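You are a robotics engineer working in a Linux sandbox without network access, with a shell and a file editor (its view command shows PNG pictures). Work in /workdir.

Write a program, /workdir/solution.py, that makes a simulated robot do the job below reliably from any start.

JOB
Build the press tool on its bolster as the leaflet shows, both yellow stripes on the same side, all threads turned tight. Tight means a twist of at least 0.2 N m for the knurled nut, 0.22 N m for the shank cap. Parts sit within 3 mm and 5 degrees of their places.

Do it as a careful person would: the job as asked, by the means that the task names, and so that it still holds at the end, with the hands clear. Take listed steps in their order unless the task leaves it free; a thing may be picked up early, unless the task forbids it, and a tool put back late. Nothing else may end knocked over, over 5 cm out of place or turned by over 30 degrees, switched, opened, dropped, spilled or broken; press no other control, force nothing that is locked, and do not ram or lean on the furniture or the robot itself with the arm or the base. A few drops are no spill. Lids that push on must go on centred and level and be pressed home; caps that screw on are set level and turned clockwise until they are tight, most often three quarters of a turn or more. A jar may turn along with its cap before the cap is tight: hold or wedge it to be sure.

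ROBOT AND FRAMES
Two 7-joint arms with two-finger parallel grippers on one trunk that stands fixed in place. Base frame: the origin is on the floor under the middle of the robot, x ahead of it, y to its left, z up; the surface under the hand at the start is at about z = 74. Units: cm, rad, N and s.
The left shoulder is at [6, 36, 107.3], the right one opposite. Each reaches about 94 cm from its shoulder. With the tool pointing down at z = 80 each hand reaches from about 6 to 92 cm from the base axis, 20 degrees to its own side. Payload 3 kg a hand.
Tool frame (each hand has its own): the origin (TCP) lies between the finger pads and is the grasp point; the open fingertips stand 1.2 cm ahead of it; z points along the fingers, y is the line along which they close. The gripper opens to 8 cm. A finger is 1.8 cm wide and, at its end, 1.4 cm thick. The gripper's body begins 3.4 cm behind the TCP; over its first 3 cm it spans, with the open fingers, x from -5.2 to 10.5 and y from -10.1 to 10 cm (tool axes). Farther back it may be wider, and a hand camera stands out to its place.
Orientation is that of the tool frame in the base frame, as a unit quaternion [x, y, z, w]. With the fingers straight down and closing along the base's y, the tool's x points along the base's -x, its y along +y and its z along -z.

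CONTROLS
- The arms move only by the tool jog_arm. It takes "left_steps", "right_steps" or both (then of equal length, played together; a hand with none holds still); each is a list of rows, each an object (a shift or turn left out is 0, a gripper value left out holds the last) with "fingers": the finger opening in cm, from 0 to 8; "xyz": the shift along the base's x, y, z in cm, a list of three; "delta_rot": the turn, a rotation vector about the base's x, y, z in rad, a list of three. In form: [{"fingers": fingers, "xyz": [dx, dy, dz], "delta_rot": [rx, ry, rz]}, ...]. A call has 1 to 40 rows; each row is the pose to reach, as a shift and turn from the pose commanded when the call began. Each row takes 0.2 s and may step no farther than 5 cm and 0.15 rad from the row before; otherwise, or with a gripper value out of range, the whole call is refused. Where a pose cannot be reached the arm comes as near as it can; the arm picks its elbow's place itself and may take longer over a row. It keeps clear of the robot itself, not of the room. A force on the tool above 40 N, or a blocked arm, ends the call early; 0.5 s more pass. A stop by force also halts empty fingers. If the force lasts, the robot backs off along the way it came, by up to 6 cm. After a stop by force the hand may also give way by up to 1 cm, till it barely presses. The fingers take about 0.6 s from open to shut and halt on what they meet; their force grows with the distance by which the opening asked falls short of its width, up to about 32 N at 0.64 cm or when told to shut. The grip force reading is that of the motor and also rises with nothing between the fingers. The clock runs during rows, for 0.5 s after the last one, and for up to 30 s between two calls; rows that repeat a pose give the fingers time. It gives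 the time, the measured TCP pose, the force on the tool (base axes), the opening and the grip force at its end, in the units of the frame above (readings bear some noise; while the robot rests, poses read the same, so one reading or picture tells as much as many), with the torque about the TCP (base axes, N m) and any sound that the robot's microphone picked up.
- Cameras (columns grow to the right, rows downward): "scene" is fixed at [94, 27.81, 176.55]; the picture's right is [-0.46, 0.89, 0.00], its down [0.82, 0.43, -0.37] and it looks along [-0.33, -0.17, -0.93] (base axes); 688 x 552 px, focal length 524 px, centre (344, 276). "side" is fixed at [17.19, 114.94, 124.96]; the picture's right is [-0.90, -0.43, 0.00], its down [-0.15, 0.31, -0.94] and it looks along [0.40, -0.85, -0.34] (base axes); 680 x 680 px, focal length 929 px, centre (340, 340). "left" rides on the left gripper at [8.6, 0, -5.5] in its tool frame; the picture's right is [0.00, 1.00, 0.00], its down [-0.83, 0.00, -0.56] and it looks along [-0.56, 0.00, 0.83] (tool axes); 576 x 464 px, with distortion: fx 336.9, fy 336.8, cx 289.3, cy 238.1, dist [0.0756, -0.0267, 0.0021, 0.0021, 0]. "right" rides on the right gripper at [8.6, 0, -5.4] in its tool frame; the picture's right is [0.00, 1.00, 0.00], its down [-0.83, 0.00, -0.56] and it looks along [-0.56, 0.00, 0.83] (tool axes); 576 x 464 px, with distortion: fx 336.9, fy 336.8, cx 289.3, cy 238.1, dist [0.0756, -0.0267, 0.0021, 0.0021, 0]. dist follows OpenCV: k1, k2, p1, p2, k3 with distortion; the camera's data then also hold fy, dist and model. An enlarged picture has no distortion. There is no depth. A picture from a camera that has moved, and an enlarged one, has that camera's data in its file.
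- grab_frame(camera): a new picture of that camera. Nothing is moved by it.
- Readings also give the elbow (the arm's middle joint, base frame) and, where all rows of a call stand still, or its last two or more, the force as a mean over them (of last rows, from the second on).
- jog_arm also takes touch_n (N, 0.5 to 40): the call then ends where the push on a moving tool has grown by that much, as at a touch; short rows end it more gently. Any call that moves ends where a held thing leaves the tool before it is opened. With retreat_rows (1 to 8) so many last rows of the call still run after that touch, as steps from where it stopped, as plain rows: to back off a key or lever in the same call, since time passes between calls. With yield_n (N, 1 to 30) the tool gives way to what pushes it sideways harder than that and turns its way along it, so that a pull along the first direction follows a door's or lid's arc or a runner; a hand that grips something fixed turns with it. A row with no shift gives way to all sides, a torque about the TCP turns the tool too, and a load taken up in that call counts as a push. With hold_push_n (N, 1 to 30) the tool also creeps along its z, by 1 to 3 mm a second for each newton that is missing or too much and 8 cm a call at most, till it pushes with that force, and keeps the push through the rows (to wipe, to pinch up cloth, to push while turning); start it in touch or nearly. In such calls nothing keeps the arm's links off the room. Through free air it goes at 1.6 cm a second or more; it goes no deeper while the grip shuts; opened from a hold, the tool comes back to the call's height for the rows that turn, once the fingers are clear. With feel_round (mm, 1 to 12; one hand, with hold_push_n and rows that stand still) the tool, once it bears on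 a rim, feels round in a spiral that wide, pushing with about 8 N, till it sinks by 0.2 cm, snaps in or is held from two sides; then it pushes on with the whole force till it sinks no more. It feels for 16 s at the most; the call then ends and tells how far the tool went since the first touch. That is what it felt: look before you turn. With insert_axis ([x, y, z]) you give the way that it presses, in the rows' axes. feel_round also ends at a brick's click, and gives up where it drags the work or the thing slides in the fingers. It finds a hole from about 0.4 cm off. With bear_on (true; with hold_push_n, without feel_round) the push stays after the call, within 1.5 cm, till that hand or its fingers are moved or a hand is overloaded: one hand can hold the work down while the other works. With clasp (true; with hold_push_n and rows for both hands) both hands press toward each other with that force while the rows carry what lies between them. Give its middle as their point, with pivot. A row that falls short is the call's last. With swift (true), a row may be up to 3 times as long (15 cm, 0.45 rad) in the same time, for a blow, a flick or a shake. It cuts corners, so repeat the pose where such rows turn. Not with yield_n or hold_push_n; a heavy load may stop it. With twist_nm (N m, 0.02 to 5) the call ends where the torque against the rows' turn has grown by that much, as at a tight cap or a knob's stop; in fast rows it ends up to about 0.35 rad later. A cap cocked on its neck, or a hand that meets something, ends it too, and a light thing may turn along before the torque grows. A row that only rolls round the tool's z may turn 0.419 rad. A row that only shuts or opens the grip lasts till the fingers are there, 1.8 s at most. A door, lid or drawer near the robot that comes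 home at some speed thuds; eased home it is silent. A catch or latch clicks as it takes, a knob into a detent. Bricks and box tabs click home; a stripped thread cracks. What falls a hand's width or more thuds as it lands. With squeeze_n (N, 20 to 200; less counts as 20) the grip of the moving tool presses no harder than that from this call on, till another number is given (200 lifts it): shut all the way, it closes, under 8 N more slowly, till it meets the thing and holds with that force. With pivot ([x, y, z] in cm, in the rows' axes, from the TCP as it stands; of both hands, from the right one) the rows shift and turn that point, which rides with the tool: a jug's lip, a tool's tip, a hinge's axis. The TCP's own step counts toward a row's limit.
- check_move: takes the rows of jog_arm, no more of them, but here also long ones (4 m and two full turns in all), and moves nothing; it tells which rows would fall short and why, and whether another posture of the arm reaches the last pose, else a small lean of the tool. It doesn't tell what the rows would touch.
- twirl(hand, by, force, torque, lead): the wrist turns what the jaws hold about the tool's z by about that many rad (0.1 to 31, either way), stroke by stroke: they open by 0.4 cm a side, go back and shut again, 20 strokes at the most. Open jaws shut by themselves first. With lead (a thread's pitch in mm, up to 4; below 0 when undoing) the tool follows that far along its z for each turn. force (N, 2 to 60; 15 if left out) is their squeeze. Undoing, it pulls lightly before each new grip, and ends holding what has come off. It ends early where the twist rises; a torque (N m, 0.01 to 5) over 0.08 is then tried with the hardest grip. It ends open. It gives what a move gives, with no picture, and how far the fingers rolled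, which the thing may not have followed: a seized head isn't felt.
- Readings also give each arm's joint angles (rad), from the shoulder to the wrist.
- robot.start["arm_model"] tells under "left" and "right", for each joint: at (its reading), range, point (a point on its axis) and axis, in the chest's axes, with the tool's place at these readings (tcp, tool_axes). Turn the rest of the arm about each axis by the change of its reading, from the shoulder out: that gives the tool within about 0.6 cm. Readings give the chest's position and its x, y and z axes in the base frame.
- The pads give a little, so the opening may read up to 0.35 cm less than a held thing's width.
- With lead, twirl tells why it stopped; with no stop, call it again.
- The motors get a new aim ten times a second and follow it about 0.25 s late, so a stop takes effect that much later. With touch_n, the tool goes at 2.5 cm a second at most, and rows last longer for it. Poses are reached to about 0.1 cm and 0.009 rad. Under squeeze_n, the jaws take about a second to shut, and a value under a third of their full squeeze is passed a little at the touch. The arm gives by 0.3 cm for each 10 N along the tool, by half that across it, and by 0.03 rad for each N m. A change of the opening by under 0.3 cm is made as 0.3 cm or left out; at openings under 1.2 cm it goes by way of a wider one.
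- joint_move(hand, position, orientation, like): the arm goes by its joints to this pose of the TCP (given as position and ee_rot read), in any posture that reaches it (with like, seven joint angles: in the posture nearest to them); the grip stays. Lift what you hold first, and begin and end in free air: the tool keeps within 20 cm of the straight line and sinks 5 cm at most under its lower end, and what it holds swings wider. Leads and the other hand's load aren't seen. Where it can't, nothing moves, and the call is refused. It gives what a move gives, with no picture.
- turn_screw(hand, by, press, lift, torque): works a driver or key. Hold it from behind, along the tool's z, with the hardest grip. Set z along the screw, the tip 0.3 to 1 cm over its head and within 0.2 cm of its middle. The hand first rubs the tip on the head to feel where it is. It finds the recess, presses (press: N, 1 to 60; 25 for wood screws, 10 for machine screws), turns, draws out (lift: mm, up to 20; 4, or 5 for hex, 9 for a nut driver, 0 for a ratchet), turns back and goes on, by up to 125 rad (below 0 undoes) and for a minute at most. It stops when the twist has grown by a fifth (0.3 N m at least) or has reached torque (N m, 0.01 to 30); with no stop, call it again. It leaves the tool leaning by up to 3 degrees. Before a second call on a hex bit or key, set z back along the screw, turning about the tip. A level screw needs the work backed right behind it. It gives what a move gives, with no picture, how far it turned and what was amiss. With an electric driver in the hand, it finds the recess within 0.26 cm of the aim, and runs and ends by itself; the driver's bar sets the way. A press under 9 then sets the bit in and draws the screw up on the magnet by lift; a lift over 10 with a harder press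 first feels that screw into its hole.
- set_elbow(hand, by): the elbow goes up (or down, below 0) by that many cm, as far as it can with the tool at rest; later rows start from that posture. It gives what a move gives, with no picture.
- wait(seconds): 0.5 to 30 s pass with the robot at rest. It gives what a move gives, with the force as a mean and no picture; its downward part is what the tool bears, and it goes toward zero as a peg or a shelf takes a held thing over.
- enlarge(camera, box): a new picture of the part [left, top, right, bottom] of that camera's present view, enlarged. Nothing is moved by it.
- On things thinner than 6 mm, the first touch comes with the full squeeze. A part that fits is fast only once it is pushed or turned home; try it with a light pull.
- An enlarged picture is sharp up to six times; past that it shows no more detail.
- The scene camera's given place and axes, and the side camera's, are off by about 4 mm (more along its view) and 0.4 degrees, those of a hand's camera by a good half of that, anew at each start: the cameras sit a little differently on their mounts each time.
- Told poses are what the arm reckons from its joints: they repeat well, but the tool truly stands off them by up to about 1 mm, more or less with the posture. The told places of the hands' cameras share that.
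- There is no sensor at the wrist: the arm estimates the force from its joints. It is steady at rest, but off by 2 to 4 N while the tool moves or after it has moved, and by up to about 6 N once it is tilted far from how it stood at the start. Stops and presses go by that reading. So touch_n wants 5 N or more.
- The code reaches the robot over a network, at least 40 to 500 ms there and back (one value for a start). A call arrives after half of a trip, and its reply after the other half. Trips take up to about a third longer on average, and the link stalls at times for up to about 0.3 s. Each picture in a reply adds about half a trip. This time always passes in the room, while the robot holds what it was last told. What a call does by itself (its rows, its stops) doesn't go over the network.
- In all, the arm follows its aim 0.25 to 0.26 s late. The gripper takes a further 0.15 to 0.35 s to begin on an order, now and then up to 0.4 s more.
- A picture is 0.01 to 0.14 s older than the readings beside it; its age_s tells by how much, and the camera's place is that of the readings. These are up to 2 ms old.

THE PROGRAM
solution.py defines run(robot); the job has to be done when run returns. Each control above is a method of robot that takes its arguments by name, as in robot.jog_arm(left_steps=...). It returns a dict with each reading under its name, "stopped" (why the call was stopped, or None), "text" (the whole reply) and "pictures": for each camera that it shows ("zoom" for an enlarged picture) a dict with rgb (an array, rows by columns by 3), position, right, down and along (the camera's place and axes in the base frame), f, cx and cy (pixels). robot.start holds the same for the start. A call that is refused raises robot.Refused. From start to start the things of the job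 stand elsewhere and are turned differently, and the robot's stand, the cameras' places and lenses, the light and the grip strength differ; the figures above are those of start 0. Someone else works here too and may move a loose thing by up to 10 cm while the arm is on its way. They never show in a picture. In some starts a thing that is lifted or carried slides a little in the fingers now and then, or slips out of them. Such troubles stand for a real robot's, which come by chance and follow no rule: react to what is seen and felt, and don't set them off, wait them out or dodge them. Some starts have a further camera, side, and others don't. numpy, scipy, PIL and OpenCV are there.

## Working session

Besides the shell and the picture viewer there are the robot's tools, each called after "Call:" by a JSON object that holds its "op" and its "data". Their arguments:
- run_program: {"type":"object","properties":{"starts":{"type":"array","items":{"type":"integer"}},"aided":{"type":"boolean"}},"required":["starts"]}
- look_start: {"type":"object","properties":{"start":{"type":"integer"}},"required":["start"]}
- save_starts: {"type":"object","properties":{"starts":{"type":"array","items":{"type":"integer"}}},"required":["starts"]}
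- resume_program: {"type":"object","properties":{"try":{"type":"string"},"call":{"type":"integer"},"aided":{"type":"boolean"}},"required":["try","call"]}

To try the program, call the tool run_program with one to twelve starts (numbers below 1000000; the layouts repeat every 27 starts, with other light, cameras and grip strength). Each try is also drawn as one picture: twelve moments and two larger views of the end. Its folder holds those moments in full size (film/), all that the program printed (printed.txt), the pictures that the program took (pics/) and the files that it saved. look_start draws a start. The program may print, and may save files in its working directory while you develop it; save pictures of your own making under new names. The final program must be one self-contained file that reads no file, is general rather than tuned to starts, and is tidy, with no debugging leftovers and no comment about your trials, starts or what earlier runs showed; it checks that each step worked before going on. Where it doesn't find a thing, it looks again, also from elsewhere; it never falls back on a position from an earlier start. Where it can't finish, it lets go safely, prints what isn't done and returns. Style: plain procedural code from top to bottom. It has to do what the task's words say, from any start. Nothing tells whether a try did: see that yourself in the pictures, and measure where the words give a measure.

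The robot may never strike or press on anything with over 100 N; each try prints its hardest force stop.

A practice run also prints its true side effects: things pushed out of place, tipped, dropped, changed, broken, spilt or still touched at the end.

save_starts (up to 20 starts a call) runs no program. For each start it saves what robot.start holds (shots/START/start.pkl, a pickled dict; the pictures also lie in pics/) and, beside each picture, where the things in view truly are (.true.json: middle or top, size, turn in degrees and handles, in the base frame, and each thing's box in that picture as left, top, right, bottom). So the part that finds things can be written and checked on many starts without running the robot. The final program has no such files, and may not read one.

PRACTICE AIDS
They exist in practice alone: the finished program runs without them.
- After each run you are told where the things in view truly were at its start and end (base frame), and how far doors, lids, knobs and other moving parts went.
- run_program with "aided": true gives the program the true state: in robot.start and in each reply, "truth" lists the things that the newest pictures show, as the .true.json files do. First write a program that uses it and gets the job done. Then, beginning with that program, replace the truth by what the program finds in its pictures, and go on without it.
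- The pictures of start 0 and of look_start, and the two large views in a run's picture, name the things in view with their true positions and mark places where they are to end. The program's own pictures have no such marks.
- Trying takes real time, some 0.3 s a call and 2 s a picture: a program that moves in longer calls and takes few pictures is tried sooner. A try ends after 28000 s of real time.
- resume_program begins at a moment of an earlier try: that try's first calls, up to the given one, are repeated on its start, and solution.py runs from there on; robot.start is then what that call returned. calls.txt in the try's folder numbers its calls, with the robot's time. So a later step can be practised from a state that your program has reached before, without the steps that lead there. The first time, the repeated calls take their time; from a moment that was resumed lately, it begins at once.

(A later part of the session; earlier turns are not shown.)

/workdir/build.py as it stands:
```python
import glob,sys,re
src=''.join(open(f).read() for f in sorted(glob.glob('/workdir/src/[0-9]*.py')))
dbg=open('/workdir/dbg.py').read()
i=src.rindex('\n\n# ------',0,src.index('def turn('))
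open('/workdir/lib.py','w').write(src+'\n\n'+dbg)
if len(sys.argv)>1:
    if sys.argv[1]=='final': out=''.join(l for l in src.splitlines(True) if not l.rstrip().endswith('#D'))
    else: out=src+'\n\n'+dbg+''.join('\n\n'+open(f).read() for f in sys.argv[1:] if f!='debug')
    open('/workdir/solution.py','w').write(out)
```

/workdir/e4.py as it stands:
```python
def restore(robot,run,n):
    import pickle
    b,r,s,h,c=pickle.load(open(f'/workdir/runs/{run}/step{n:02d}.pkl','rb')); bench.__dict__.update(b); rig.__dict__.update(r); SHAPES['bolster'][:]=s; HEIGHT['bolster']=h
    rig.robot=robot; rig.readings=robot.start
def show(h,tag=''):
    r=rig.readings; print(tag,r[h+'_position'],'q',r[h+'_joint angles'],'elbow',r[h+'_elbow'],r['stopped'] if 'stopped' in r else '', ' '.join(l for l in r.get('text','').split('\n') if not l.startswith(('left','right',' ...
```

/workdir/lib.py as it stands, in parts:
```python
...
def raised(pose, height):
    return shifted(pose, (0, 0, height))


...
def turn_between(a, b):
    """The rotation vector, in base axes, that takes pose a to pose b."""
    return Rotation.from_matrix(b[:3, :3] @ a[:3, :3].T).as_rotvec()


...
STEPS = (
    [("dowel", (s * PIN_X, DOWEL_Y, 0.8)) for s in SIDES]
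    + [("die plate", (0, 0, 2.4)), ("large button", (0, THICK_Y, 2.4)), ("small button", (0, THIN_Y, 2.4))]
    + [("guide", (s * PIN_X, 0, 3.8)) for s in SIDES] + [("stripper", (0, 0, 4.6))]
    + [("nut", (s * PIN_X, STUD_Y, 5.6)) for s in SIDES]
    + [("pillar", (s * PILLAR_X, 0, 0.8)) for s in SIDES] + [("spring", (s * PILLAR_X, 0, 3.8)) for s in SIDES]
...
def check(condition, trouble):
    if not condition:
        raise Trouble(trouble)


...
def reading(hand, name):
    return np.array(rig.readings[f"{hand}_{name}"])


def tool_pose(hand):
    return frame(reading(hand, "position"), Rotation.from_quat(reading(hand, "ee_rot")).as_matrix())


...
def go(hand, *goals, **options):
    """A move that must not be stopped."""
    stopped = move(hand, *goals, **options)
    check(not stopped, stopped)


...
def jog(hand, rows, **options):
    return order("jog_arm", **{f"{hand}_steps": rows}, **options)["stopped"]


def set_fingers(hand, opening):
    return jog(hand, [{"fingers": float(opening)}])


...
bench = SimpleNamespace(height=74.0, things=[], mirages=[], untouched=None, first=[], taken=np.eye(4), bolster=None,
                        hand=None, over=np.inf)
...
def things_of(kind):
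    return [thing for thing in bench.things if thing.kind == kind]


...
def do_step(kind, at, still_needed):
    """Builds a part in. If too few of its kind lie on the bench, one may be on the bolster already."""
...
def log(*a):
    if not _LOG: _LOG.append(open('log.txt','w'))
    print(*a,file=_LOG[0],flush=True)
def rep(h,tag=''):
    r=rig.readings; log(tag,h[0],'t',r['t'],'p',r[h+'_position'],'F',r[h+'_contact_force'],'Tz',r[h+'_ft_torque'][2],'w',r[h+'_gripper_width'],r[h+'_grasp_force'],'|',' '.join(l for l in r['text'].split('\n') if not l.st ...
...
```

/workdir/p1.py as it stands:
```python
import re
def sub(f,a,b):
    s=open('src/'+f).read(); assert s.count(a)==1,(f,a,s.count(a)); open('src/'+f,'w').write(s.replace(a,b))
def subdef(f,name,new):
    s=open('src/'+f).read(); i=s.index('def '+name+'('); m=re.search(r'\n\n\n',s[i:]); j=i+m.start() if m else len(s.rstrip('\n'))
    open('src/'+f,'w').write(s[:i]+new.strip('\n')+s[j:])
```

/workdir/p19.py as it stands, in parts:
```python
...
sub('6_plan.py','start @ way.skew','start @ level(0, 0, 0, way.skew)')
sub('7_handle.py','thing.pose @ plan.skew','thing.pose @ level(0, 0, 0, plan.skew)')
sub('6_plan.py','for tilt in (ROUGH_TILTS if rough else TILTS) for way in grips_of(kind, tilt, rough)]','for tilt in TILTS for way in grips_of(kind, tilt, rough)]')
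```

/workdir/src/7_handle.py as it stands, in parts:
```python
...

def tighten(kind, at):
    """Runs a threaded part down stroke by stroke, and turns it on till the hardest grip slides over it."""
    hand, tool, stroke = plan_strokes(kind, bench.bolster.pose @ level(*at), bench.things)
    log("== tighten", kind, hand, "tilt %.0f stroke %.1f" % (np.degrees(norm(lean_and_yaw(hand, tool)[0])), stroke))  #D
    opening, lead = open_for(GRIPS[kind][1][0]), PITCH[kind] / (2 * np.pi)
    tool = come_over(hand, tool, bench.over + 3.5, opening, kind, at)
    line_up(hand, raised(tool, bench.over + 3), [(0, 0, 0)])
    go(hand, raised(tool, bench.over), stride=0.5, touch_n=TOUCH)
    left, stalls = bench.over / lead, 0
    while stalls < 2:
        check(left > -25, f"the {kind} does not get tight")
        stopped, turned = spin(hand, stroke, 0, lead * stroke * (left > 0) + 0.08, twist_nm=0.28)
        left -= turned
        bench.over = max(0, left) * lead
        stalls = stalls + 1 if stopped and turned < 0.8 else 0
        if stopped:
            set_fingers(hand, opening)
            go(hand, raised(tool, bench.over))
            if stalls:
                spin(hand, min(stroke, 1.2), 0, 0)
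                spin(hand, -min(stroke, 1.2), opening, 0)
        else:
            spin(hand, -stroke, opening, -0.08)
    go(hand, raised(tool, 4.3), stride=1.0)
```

Call:
{"op": "resume_program", "data": {"try": "046_start146", "call": 552, "aided": true}}

```text
start 146: the program ran to its end; ended at 1108 s after 155 calls; force stops 0; side effects: none; picture: runs/062_start146/film.png
truly, at the start (base frame, cm): die set bolster middle [74.6, -9.7, 77.5], turned -117.0 degrees; guide pillar middle [80.0, 25.8, 80.5], turned -86.0 degrees; dowel pin middle [80.6, 17.0, 77.1], turned -86.0 degrees; strip guide middle [76.3, 32.6, 74.4], turned -27.0 degrees; urethane spring middle [56.4, -5.9, 76.5], turned -63.0 degrees; guide pillar middle [80.3, 21.3, 80.5], turned -86.0 degrees; dowel pin middle [80.9, 13.4, 77.1], turned -86.0 degrees; strip guide middle [57.6, 8.8, 74.4], turned 64.0 degrees; urethane spring middle [60.3, -19.2, 76.5], turned -121.0 degrees; die plate middle [65.4, 26.4, 74.7], turned -142.0 degrees; stripper plate middle [87.6, -6.8, 74.5], turned -83.0 degrees; punch plate middle [88.8, -30.1, 75.4], turned 1.0 degrees; small die button middle [65.1, 15.8, 74.7], turned 160.0 degrees; thin punch middle [81.1, 9.8, 78.7], turned -86.0 degrees; large die button middle [64.1, 43.0, 74.7], turned 15.0 degrees; thick punch middle [81.4, 5.8, 78.7], turned -86.0 degrees
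truly, at the end (base frame, cm): die set bolster middle [74.6, -9.8, 77.5], turned -118.0 degrees; guide pillar middle [80.0, 25.8, 80.5], turned -86.0 degrees; dowel pin middle [71.9, -11.5, 77.1], turned -160.0 degrees; strip guide middle [73.3, -12.2, 78.2], turned -117.0 degrees; urethane spring middle [56.4, -5.9, 76.5], turned -63.0 degrees; guide pillar middle [80.3, 21.3, 80.5], turned -86.0 degrees; strip guide middle [75.8, -7.4, 78.2], turned -117.0 degrees; urethane spring middle [60.3, -19.2, 76.5], turned -121.0 degrees; die plate middle [74.5, -9.8, 77.1], turned -118.0 degrees; stripper plate middle [74.6, -9.8, 79.1], turned -117.0 degrees; punch plate middle [88.8, -30.1, 75.4], turned 1.0 degrees; small die button middle [73.5, -9.2, 77.1], turned 132.0 degrees; thin punch middle [81.1, 9.8, 78.7], turned -86.0 degrees; thick punch middle [81.4, 5.8, 78.7], turned -86.0 degrees; knurled nut middle [76.4, -7.7, 80.4], turned 140.0 degrees; knurled nut middle [64.8, 10.3, 74.8], turned 129.0 degrees
[  74.41   -9.57 -117.23]
  F [-0.1 -0.5 -0.3] [76.16 -7.52 80.88]
  F [-1.1 -5.3 -0.2] [76.13 -7.59 80.93]
  F [ 0.5 -3.1  0.5] [76.18 -7.56 80.87]
  F [-0.3 -3.2  0.9] [76.2  -7.58 80.9 ]
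  F [ 0.3 -3.5  0.2] [76.21 -7.59 80.89]
  F [ 0.9 -2.8  1.1] [76.17 -7.59 80.86]
cone [7.7, 1.8, 0.1, 0.4, 1.4, 0.6] sum 12.0 [  74.34   -9.6  -118.61]
  F [ 1.7 -3.2  4. ] 2.49
  F [ 3.3 -5.7  3.1] 2.49
  F [ 4.5 -5.2  4.5] 2.49
  F [ 3.2 -3.7  4. ] 2.52
roll [3.5, 2.9, 1.7, 3.0] sum 11.1 [  74.39   -9.56 -118.43]
  F [ 2.3 -3.7  4.9] 2.55
  F [ 2.1 -5.1  3.1] 2.55
  F [-0.8 -3.6  4.5] 2.55
  F [ 2.  -3.7  4.4] 2.55
long roll [6.4, 1.8, 1.8, 1.6] sum 11.6 [  74.62   -9.52 -117.21]
upright [0.5, 0.0, -0.2, 0.3] sum 0.6 [  74.47   -9.71 -118.14]
```

```bash
cd /workdir; cat e8.py; cat runs/048_start138/printed.txt | cut -c1-250 | head -60
```

```text
def yaws(h):
    T=order('grab_frame',camera='side' if 'side' in rig.robot.start.get('pictures',{}) else h)['truth']+order('grab_frame',camera='scene')['truth']
    d={t['name']:t['yaw'] for t in T}
    return [d.get(k) for k in ('shank cap','punch plate','die set bolster')]
def say(h,tag):
    r=rig.readings; Tz=r[h+'_ft_torque'][2]; y=np.degrees(lean_and_yaw(h,tool_pose(h))[1]); w=r[h+'_gripper_width']; st='STOP' if r.get('stopped') else ''
    print(tag,'hand %.1f Tz %.2f w %.2f'%(y,Tz,w),st,yaws(h),flush=True)
def run(robot):
    restore(robot,'046_start138',17); h='right'; tool=tool_pose(h)
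    say(h,'start')
    for i in range(2):
        spin(h,1.2,0,0); say(h,'slip'); set_fingers(h,3.7); say(h,'open'); go(h,tool)
        spin(h,2.97,0,0.08,twist_nm=0.28); say(h,'stop'); set_fingers(h,3.7); say(h,'open'); go(h,tool)
    low=raised(tool,-2.2)
    set_fingers(h,6.6); go(h,low,stride=0.5,touch_n=7)
    for tw in (0.15,0.2,0.25,0.3,0.4,0.5,0.6):
        set_fingers(h,0)
        jog(h,[{'delta_rot':[0,0,-0.015*(i+1)]} for i in range(30)],twist_nm=tw); say(h,'body %.2f'%tw); set_fingers(h,6.6); say(h,'open'); go(h,low)
    set_fingers(h,0); say(h,'grip')
    for i in range(24):
        jog(h,[{'delta_rot':[0,0,0.02]},{'delta_rot':[0,0,0.04]}]); say(h,'undo')
    for i in range(24):
        jog(h,[{'delta_rot':[0,0,-0.02]},{'delta_rot':[0,0,-0.04]}]); say(h,'redo')
    set_fingers(h,6.6); say(h,'end')
start hand 152.8 Tz -0.18 w 3.68  [141.0, 5.0, 3.0]
slip hand 84.2 Tz 0.18 w 2.46  [None, 2.0, 3.0]
open hand 84.2 Tz 0.10 w 3.65  [None, 2.0, 3.0]
stop hand 145.4 Tz 0.02 w 2.48 STOP [None, 5.0, 3.0]
open hand 145.4 Tz 0.10 w 3.68  [None, 5.0, 3.0]
slip hand 84.4 Tz 0.46 w 2.46  [None, 3.0, 3.0]
open hand 84.4 Tz 0.32 w 3.65  [None, 2.0, 3.0]
stop hand 144.3 Tz 0.08 w 2.48 STOP [None, 5.0, 3.0]
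open hand 144.3 Tz 0.22 w 3.68  [None, 5.0, 3.0]
body 0.15 hand 152.2 Tz 0.20 w 5.38 STOP [139.0, 4.0, 3.0]
open hand 152.2 Tz 0.26 w 6.58  [139.0, 4.0, 3.0]
body 0.20 hand 150.6 Tz 0.08 w 5.38 STOP [None, 2.0, 3.0]
open hand 150.6 Tz 0.19 w 6.58  [None, 2.0, 3.0]
body 0.25 hand 152.3 Tz 0.04 w 5.38 STOP [137.0, 2.0, 3.0]
open hand 152.3 Tz 0.13 w 6.58  [137.0, 2.0, 3.0]
body 0.30 hand 152.3 Tz 0.02 w 5.38 STOP [137.0, 2.0, 3.0]
open hand 152.3 Tz 0.10 w 6.58  [137.0, 2.0, 3.0]
body 0.40 hand 152.3 Tz 0.02 w 5.38 STOP [137.0, 2.0, 3.0]
open hand 152.3 Tz 0.14 w 6.58  [137.0, 2.0, 3.0]
body 0.50 hand 143.2 Tz 0.12 w 5.35 STOP [None, 2.0, 3.0]
open hand 143.2 Tz 0.14 w 6.65  [None, 2.0, 3.0]
body 0.60 hand 142.9 Tz 0.26 w 5.35 STOP [None, 2.0, 3.0]
open hand 142.9 Tz 0.20 w 6.65  [None, 2.0, 3.0]
grip hand 152.7 Tz -0.02 w 5.38  [136.0, 2.0, 3.0]
undo hand 154.9 Tz -0.31 w 5.38  [138.0, 4.0, 3.0]
undo hand 156.9 Tz -0.11 w 5.38  [139.0, 5.0, 3.0]
undo hand 158.7 Tz -0.33 w 5.38  [139.0, 5.0, 3.0]
undo hand 161.4 Tz -0.18 w 5.38  [142.0, 5.0, 3.0]
undo hand 163.6 Tz -0.06 w 5.38  [144.0, 5.0, 3.0]
undo hand 166.0 Tz -0.13 w 5.38  [146.0, 5.0, 3.0]
undo hand 168.7 Tz 0.05 w 5.38  [149.0, 5.0, 3.0]
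undo hand 170.7 Tz 0.03 w 5.38  [151.0, 5.0, 3.0]
undo hand 173.1 Tz 0.00 w 5.38  [153.0, 5.0, 3.0]
undo hand 175.6 Tz 0.09 w 5.38  [156.0, 5.0, 3.0]
undo hand 178.1 Tz 0.15 w 5.38  [158.0, 5.0, 3.0]
undo hand 180.2 Tz 0.10 w 5.38  [160.0, 5.0, 3.0]
undo hand 182.5 Tz -0.05 w 5.38  [163.0, 5.0, 3.0]
undo hand 184.8 Tz 0.01 w 5.38  [165.0, 5.0, 3.0]
undo hand 187.2 Tz 0.09 w 5.38  [167.0, 5.0, 3.0]
undo hand 189.5 Tz 0.11 w 5.38  [170.0, 5.0, 3.0]
undo hand 191.6 Tz 0.16 w 5.38  [172.0, 5.0, 3.0]
undo hand 193.9 Tz 0.19 w 5.38  [174.0, 5.0, 3.0]
undo hand 196.2 Tz 0.13 w 5.38  [176.0, 5.0, 3.0]
undo hand 198.6 Tz 0.08 w 5.38  [179.0, 5.0, 3.0]
undo hand 200.8 Tz 0.04 w 5.38  [-179.0, 5.0, 3.0]
undo hand 203.0 Tz -0.09 w 5.38  [-177.0, 5.0, 3.0]
undo hand 205.3 Tz -0.03 w 5.38  [-175.0, 5.0, 3.0]
undo hand 207.5 Tz -0.14 w 5.38  [-172.0, 5.0, 3.0]
redo hand 205.7 Tz -0.06 w 5.38  [-175.0, 5.0, 3.0]
redo hand 203.4 Tz -0.01 w 5.38  [-177.0, 5.0, 3.0]
redo hand 200.7 Tz -0.04 w 5.38  [-179.0, 5.0, 3.0]
redo hand 198.8 Tz 0.18 w 5.38  [179.0, 5.0, 3.0]
redo hand 196.4 Tz 0.15 w 5.38  [176.0, 5.0, 3.0]
redo hand 193.8 Tz 0.10 w 5.38  [174.0, 5.0, 3.0]
redo hand 191.9 Tz 0.14 w 5.38  [172.0, 5.0, 3.0]
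redo hand 189.5 Tz 0.08 w 5.38  [170.0, 5.0, 3.0]
redo hand 187.3 Tz 0.21 w 5.38  [167.0, 5.0, 3.0]
redo hand 185.0 Tz 0.15 w 5.38  [165.0, 5.0, 3.0]
redo hand 182.5 Tz 0.11 w 5.38  [163.0, 5.0, 3.0]
redo hand 180.3 Tz 0.20 w 5.38  [160.0, 5.0, 3.0]
```

```bash
cd /workdir && cat > p20.py <<'E'
from p1 import *
subdef('7_handle.py','spin','''
def spin(hand, angle, fingers, sink, swift=False, **options):
    """Sets the fingers, then turns the tool clockwise about the upright through its TCP while it sinks."""
    before = tool_pose(hand)
    step = 0.44 if swift else 0.35 if before[2, 2] < -0.999 else 0.12
    shares = np.linspace(0, 1, int(np.ceil(abs(angle) / step)) + 1)[1:]
    rows = [{"xyz": [0, 0, -sink * share], "delta_rot": [0, 0, -angle * share]} for share in shares]
    stopped = jog(hand, [{"fingers": float(fingers)}] + rows, swift=step > 0.15, **options)
    rep(hand, "spin %.2f of %.2f" % (-turn_between(before, tool_pose(hand))[2], angle))  #D
    return stopped, -turn_between(before, tool_pose(hand))[2]
''')
sub('7_handle.py','''            spin(hand, -stroke, opening, -0.08)
    go(hand, raised(tool, 4.3), stride=1.0)''','''            spin(hand, -stroke, opening, -0.08)
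    wrench(hand, raised(tool, bench.over - 0.3), stroke, opening)
    go(hand, raised(tool, 4.3), stride=1.0)''')
sub('7_handle.py','''def tighten(kind, at):''','''def wrench(hand, tool, stroke, opening):
    """Turns a seated thread further by swift strokes with sliding fingers: the weaker the grip, the more of them."""
    effort = 0
    while effort < 120:
        go(hand, tool)
        set_fingers(hand, 0)
        effort += max(reading(hand, "grasp_force"), 15)
        spin(hand, stroke, 0, 0, swift=True)
        set_fingers(hand, opening)
        spin(hand, -stroke, opening, 0)


def tighten(kind, at):''')
E
python3 p20.py && cat > e17.py <<'E'
def run(robot):
    restore(robot,'046_start146',9); bench.bolster=things_of('bolster')[0]
    kind,at=STEPS[9]; do_step(kind,at,1); print('done')
E
python3 build.py e4.py e17.py
```

```text
(no output)
```

Call:
{"op": "resume_program", "data": {"try": "046_start146", "call": 552, "aided": true}}

```text
start 146: the program ran to its end; ended at 1090 s after 109 calls; force stops 0; side effects: none; picture: runs/063_start146/film.png
truly, at the start (base frame, cm): die set bolster middle [74.6, -9.7, 77.5], turned -117.0 degrees; guide pillar middle [80.0, 25.8, 80.5], turned -86.0 degrees; dowel pin middle [80.6, 17.0, 77.1], turned -86.0 degrees; strip guide middle [76.3, 32.6, 74.4], turned -27.0 degrees; urethane spring middle [56.4, -5.9, 76.5], turned -63.0 degrees; guide pillar middle [80.3, 21.3, 80.5], turned -86.0 degrees; dowel pin middle [80.9, 13.4, 77.1], turned -86.0 degrees; strip guide middle [57.6, 8.8, 74.4], turned 64.0 degrees; urethane spring middle [60.3, -19.2, 76.5], turned -121.0 degrees; die plate middle [65.4, 26.4, 74.7], turned -142.0 degrees; stripper plate middle [87.6, -6.8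, 74.5], turned -83.0 degrees; punch plate middle [88.8, -30.1, 75.4], turned 1.0 degrees; small die button middle [65.1, 15.8, 74.7], turned 160.0 degrees; thin punch middle [81.1, 9.8, 78.7], turned -86.0 degrees; large die button middle [64.1, 43.0, 74.7], turned 15.0 degrees; thick punch middle [81.4, 5.8, 78.7], turned -86.0 degrees
truly, at the end (base frame, cm): die set bolster middle [74.4, -9.7, 77.5], turned -119.0 degrees; guide pillar middle [80.0, 25.8, 80.5], turned -86.0 degrees; strip guide middle [73.1, -12.0, 78.2], turned -119.0 degrees; urethane spring middle [56.4, -5.9, 76.5], turned -63.0 degrees; guide pillar middle [80.3, 21.3, 80.5], turned -86.0 degrees; dowel pin middle [74.3, -6.6, 77.1], turned -60.0 degrees; strip guide middle [75.7, -7.4, 78.2], turned -119.0 degrees; urethane spring middle [60.3, -19.2, 76.5], turned -121.0 degrees; die plate middle [74.4, -9.7, 77.1], turned -119.0 degrees; stripper plate middle [74.4, -9.7, 79.1], turned -119.0 degrees; punch plate middle [88.8, -30.1, 75.4], turned 1.0 degrees; small die button middle [73.4, -9.1, 77.1], turned 131.0 degrees; thin punch middle [81.1, 9.8, 78.7], turned -86.0 degrees; large die button middle [75.2, -10.2, 77.1], turned -35.0 degrees; thick punch middle [81.4, 5.8, 78.7], turned -86.0 degrees; knurled nut middle [76.3, -7.7, 80.4], turned 170.0 degrees
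done
```

```bash
cd /workdir && tail -32 runs/063_start146/log.txt | cut -c1-150
```

```text
spin 2.98 of 2.97 r t 980.2 p [73.87, -12.39, 81.4] F [2.3, -1.7, 1.4] Tz -0.23 w 2.41 21.0 | 
spin -2.98 of -2.97 r t 983.2 p [73.75, -12.18, 81.38] F [-0.5, -0.1, 0.2] Tz -0.57 w 3.62 0.1 | 
spin 0.02 of 2.97 r t 984.7 p [73.71, -12.23, 81.39] F [-0.9, -0.6, 0.1] Tz -0.28 w 2.44 21.0 | stopped in row 2 (right hand): the torque grew by the 
spin 1.20 of 1.20 r t 988.8 p [73.78, -12.21, 81.36] F [4.4, 0.8, 0.8] Tz -0.15 w 2.44 21.2 | 
spin -1.21 of -1.20 r t 991.2 p [73.72, -12.26, 81.41] F [0.4, -0.2, 0.7] Tz -0.24 w 3.65 0.0 | 
spin 2.98 of 2.97 r t 994.2 p [73.78, -12.32, 81.3] F [0.7, -1.7, 0.4] Tz -0.41 w 2.41 20.8 | 
spin -2.98 of -2.97 r t 997.3 p [73.76, -12.2, 81.36] F [-0.2, -1.8, 0.2] Tz -0.43 w 3.62 0.0 | 
spin 2.25 of 2.97 r t 1001.0 p [73.77, -12.28, 81.27] F [0.7, -3.1, 0.8] Tz -0.44 w 2.41 20.7 | stopped in row 9 (right hand): the torque grew by the 
spin 2.97 of 2.97 r t 1010.7 p [73.79, -12.33, 81.26] F [1.9, -2.3, 3.0] Tz -0.36 w 2.41 20.0 | 
spin -2.97 of -2.97 r t 1013.8 p [73.73, -12.16, 81.32] F [0.2, -1.3, -0.3] Tz -0.27 w 3.62 0.1 | 
spin 2.97 of 2.97 r t 1016.8 p [73.7, -12.23, 81.18] F [0.0, -1.5, -0.3] Tz -0.03 w 2.44 21.1 | 
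spin -2.97 of -2.97 r t 1019.8 p [73.69, -12.19, 81.25] F [0.3, -0.4, -0.3] Tz -0.26 w 3.62 0.0 | 
spin 0.66 of 2.97 r t 1021.7 p [73.74, -12.24, 81.22] F [-0.7, -1.5, 0.3] Tz -0.27 w 2.44 21.3 | stopped in row 4 (right hand): the torque grew by the
spin 1.20 of 1.20 r t 1026.4 p [73.76, -12.23, 81.19] F [1.5, -0.9, 0.2] Tz -0.37 w 2.41 20.2 | 
spin -1.20 of -1.20 r t 1028.5 p [73.77, -12.25, 81.2] F [1.0, -0.9, -0.3] Tz -0.38 w 3.6 0.1 | 
spin 0.67 of 2.97 r t 1030.5 p [73.74, -12.23, 81.18] F [1.3, 0.2, 0.1] Tz -0.41 w 2.44 21.0 | stopped in row 4 (right hand): the torque grew by the a
spin 1.20 of 1.20 r t 1035.5 p [73.7, -12.34, 81.16] F [0.2, -3.0, 0.8] Tz -0.15 w 2.41 20.9 | 
spin -1.20 of -1.20 r t 1037.6 p [73.71, -12.27, 81.2] F [-0.6, -0.8, 0.5] Tz -0.4 w 3.6 0.1 | 
spin 2.97 of 2.97 r t 1041.9 p [73.71, -12.34, 80.82] F [-0.5, -4.1, 0.1] Tz -0.1 w 2.44 21.2 | 
spin -2.97 of -2.97 r t 1045.8 p [73.73, -12.19, 80.9] F [0.4, -0.9, 0.1] Tz -0.19 w 3.65 0.0 | 
spin 2.97 of 2.97 r t 1050.1 p [73.67, -12.39, 80.82] F [-0.1, -4.0, 0.1] Tz -0.37 w 2.44 21.0 | 
spin -2.97 of -2.97 r t 1054.0 p [73.69, -12.22, 80.8] F [0.8, -0.8, -0.4] Tz -0.3 w 3.65 0.1 | 
spin 2.97 of 2.97 r t 1058.4 p [73.68, -12.41, 80.87] F [-0.9, -3.4, -0.9] Tz -0.34 w 2.44 21.0 | 
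spin -2.98 of -2.97 r t 1062.2 p [73.71, -12.31, 80.92] F [-0.9, -0.4, 0.4] Tz -0.27 w 3.65 0.1 | 
spin 2.97 of 2.97 r t 1066.8 p [73.69, -12.4, 80.82] F [0.0, -4.2, -0.7] Tz -0.09 w 2.44 20.6 | 
spin -2.98 of -2.97 r t 1070.7 p [73.59, -12.13, 80.8] F [-0.2, -0.5, -1.2] Tz -0.35 w 3.65 0.1 | 
spin 2.97 of 2.97 r t 1075.0 p [73.84, -12.52, 80.88] F [-0.3, -4.8, 0.0] Tz -0.27 w 2.44 20.7 | 
spin -2.98 of -2.97 r t 1078.8 p [73.76, -12.21, 80.89] F [-0.8, -0.3, -0.5] Tz -0.41 w 3.62 0.0 | 
spin 2.97 of 2.97 r t 1083.1 p [73.74, -12.45, 80.89] F [-1.4, -4.7, 0.7] Tz 0.03 w 2.44 21.3 | 
spin -2.98 of -2.97 r t 1086.9 p [73.65, -12.3, 80.83] F [-0.3, -0.4, 0.2] Tz -0.26 w 3.62 0.1 | 
[6] sight bolster [  74.31   -9.57   73.95 -119.22] d [-0.09 -0.02 -0.01  0.    0.   -1.95] q 0.80 rt 451
[7] seated nut [  73.52  -12.22   79.47 -119.22] d [ 0.    0.   -0.08 -0.11  0.34 -0.  ] q 0.82 rt 453
```

```bash
cd /workdir && cat > t_spin3.py <<'E'
import re,glob,numpy as np,collections
S=collections.defaultdict(list)
for f in sorted(glob.glob('runs/0[456][2635]_start*/log.txt')):
    if f[5:8] not in ('042','046','055','063'): continue
    cur=None
    for l in open(f):
        if l.startswith('==== step'): cum=0
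        if l.startswith('== tighten'): cur=l.split()[2]; tilt=l.split()[5]!='0'; cum=cum if f[5:8]!='063' else 0
        m=re.match(r'spin (\S+) of (\S+) .* w \S+ (\S+) \|(.*)',l)
        if m and cur:
            a,b,F=map(float,m.groups()[:3])
            if b<0: continue
            if b>1.3:
                T={'nut':38,'cap':19}[cur]
                state='loose' if cum+b<T-2 else 'tight' if cum>T+2 else None
                if state: S[cur,state,'weak' if F<24 else 'mid' if F<30 else 'strong',tilt].append(a if 'stopped' in m.group(4) else 9)
            cum+=a
for k in sorted(S):
    a=np.array(S[k]); print(k,len(a),' '.join('<%.1f:%.2f'%(t,(a<t).mean()) for t in (.3,.8,1.3,2,8)))
E
python3 t_spin3.py; grep "^spin [0-9]" runs/063_start146/log.txt | awk '{c+=$2; printf "%s(%.1f) ",$2,c}'; grep "over the seat" runs/063_start146/log.txt
```

```text
('cap', 'loose', 'mid', False) 43 <0.3:0.00 <0.8:0.00 <1.3:0.02 <2.0:0.02 <8.0:0.07
('cap', 'loose', 'strong', False) 107 <0.3:0.00 <0.8:0.00 <1.3:0.02 <2.0:0.03 <8.0:0.05
('cap', 'loose', 'strong', True) 14 <0.3:0.00 <0.8:0.14 <1.3:0.14 <2.0:0.14 <8.0:0.21
('cap', 'loose', 'weak', False) 12 <0.3:0.00 <0.8:0.00 <1.3:0.08 <2.0:0.25 <8.0:0.33
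('cap', 'tight', 'weak', False) 3 <0.3:1.00 <0.8:1.00 <1.3:1.00 <2.0:1.00 <8.0:1.00
('nut', 'loose', 'mid', False) 207 <0.3:0.01 <0.8:0.03 <1.3:0.05 <2.0:0.06 <8.0:0.07
('nut', 'loose', 'strong', False) 521 <0.3:0.00 <0.8:0.03 <1.3:0.03 <2.0:0.04 <8.0:0.06
('nut', 'loose', 'strong', True) 42 <0.3:0.02 <0.8:0.10 <1.3:0.17 <2.0:0.19 <8.0:0.19
('nut', 'loose', 'weak', False) 49 <0.3:0.02 <0.8:0.04 <1.3:0.06 <2.0:0.08 <8.0:0.12
('nut', 'loose', 'weak', True) 20 <0.3:0.00 <0.8:0.10 <1.3:0.10 <2.0:0.15 <8.0:0.15
('nut', 'tight', 'mid', False) 31 <0.3:0.42 <0.8:0.61 <1.3:0.74 <2.0:0.74 <8.0:0.77
('nut', 'tight', 'strong', False) 22 <0.3:0.68 <0.8:0.77 <1.3:0.86 <2.0:0.86 <8.0:0.86
('nut', 'tight', 'strong', True) 1 <0.3:1.00 <0.8:1.00 <1.3:1.00 <2.0:1.00 <8.0:1.00
('nut', 'tight', 'weak', False) 14 <0.3:0.36 <0.8:0.43 <1.3:0.57 <2.0:0.57 <8.0:0.57
2.98(3.0) 2.98(6.0) 2.98(8.9) 2.98(11.9) 2.98(14.9) 2.98(17.9) 2.98(20.9) 2.98(23.8) 2.98(26.8) 0.02(26.8) 1.20(28.0) 2.98(31.0) 2.25(33.3) 2.97(36.2) 2.97(39.2) 0.66(39.9) 1.20(41.1) 0.67(41.7) 1.20(42.9) 2.97(45.9) 2.97(48.9) 2.97(51.8) 2.97(54.8) 2.97(57.8) 2.97(60.8)    over the seat 0.80
```

```bash
cd /workdir && cat > p21.py <<'E'
from p1 import *
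sub('7_handle.py','''    while stalls < 2:
        check(left > -25,''','''    while stalls < 2 or left > 0:
        check(left > -35,''')
sub('7_handle.py','stalls = stalls + 1 if stopped and turned < 0.8 else 0','stalled = stopped and turned < 0.45 * stroke\n        stalls = stalls + 1 if stalled else max(0, stalls - 0.3)')
sub('7_handle.py','            if stalls:\n','            if stalled:\n')
E
python3 p21.py; sed -n '/^def spin/,$p' src/7_handle.py; grep -h -B1 "== tighten" runs/0{46,55}_*/log.txt | grep -v "^--" | paste - - | awk '{print $7,$4}' | sort | awk '{a[$1]=a[$1]" "$2} END{for(k in a) print k,a[k]}'
```

```text
def spin(hand, angle, fingers, sink, swift=False, **options):
    """Sets the fingers, then turns the tool clockwise about the upright through its TCP while it sinks."""
    before = tool_pose(hand)
    step = 0.44 if swift else 0.35 if before[2, 2] < -0.999 else 0.12
    shares = np.linspace(0, 1, int(np.ceil(abs(angle) / step)) + 1)[1:]
    rows = [{"xyz": [0, 0, -sink * share], "delta_rot": [0, 0, -angle * share]} for share in shares]
    stopped = jog(hand, [{"fingers": float(fingers)}] + rows, swift=step > 0.15, **options)
    rep(hand, "spin %.2f of %.2f" % (-turn_between(before, tool_pose(hand))[2], angle))  #D
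    return stopped, -turn_between(before, tool_pose(hand))[2]


def wrench(hand, tool, stroke, opening):
    """Turns a seated thread further by swift strokes with sliding fingers: the weaker the grip, the more of them."""
    effort = 0
    while effort < 120:
        go(hand, tool)
        set_fingers(hand, 0)
        effort += max(reading(hand, "grasp_force"), 15)
        spin(hand, stroke, 0, 0, swift=True)
        set_fingers(hand, opening)
        spin(hand, -stroke, opening, 0)


def tighten(kind, at):
    """Runs a threaded part down stroke by stroke, and turns it on till the hardest grip slides over it."""
    hand, tool, stroke = plan_strokes(kind, bench.bolster.pose @ level(*at), bench.things)
    log("== tighten", kind, hand, "tilt %.0f stroke %.1f" % (np.degrees(norm(lean_and_yaw(hand, tool)[0])), stroke))  #D
    opening, lead = open_for(GRIPS[kind][1][0]), PITCH[kind] / (2 * np.pi)
    tool = come_over(hand, tool, bench.over + 3.5, opening, kind, at)
    line_up(hand, raised(tool, bench.over + 3), [(0, 0, 0)])
    go(hand, raised(tool, bench.over), stride=0.5, touch_n=TOUCH)
    left, stalls = bench.over / lead, 0
    while stalls < 2 or left > 0:
        check(left > -35, f"the {kind} does not get tight")
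        stopped, turned = spin(hand, stroke, 0, lead * stroke * (left > 0) + 0.08, twist_nm=0.28)
        left -= turned
        bench.over = max(0, left) * lead
        stalled = stopped and turned < 0.45 * stroke
        stalls = stalls + 1 if stalled else max(0, stalls - 0.3)
        if stopped:
            set_fingers(hand, opening)
            go(hand, raised(tool, bench.over))
            if stalled:
                spin(hand, min(stroke, 1.2), 0, 0)
                spin(hand, -min(stroke, 1.2), opening, 0)
        else:
            spin(hand, -stroke, opening, -0.08)
    wrench(hand, raised(tool, bench.over - 0.3), stroke, opening)
    go(hand, raised(tool, 4.3), stride=1.0)
cap  0.54 0.56 0.56 0.57 0.57 0.58 0.59 0.60 0.60 0.61 0.62 0.64 0.64 0.65 0.66 0.66 0.66 0.66 0.67 0.67 0.67 0.68 0.69
nut  0.63 0.66 0.67 0.69 0.71 0.71 0.71 0.72 0.72 0.72 0.72 0.73 0.73 0.73 0.73 0.73 0.73 0.73 0.74 0.74 0.74 0.74 0.74 0.74 0.74 0.74 0.74 0.75 0.75 0.76 0.76 0.76 0.76 0.76 0.77 0.77 0.77 0.77 0.78 0.79 0.79 0.79 0.81 0.81 0.82 0.82
80.29  [
```

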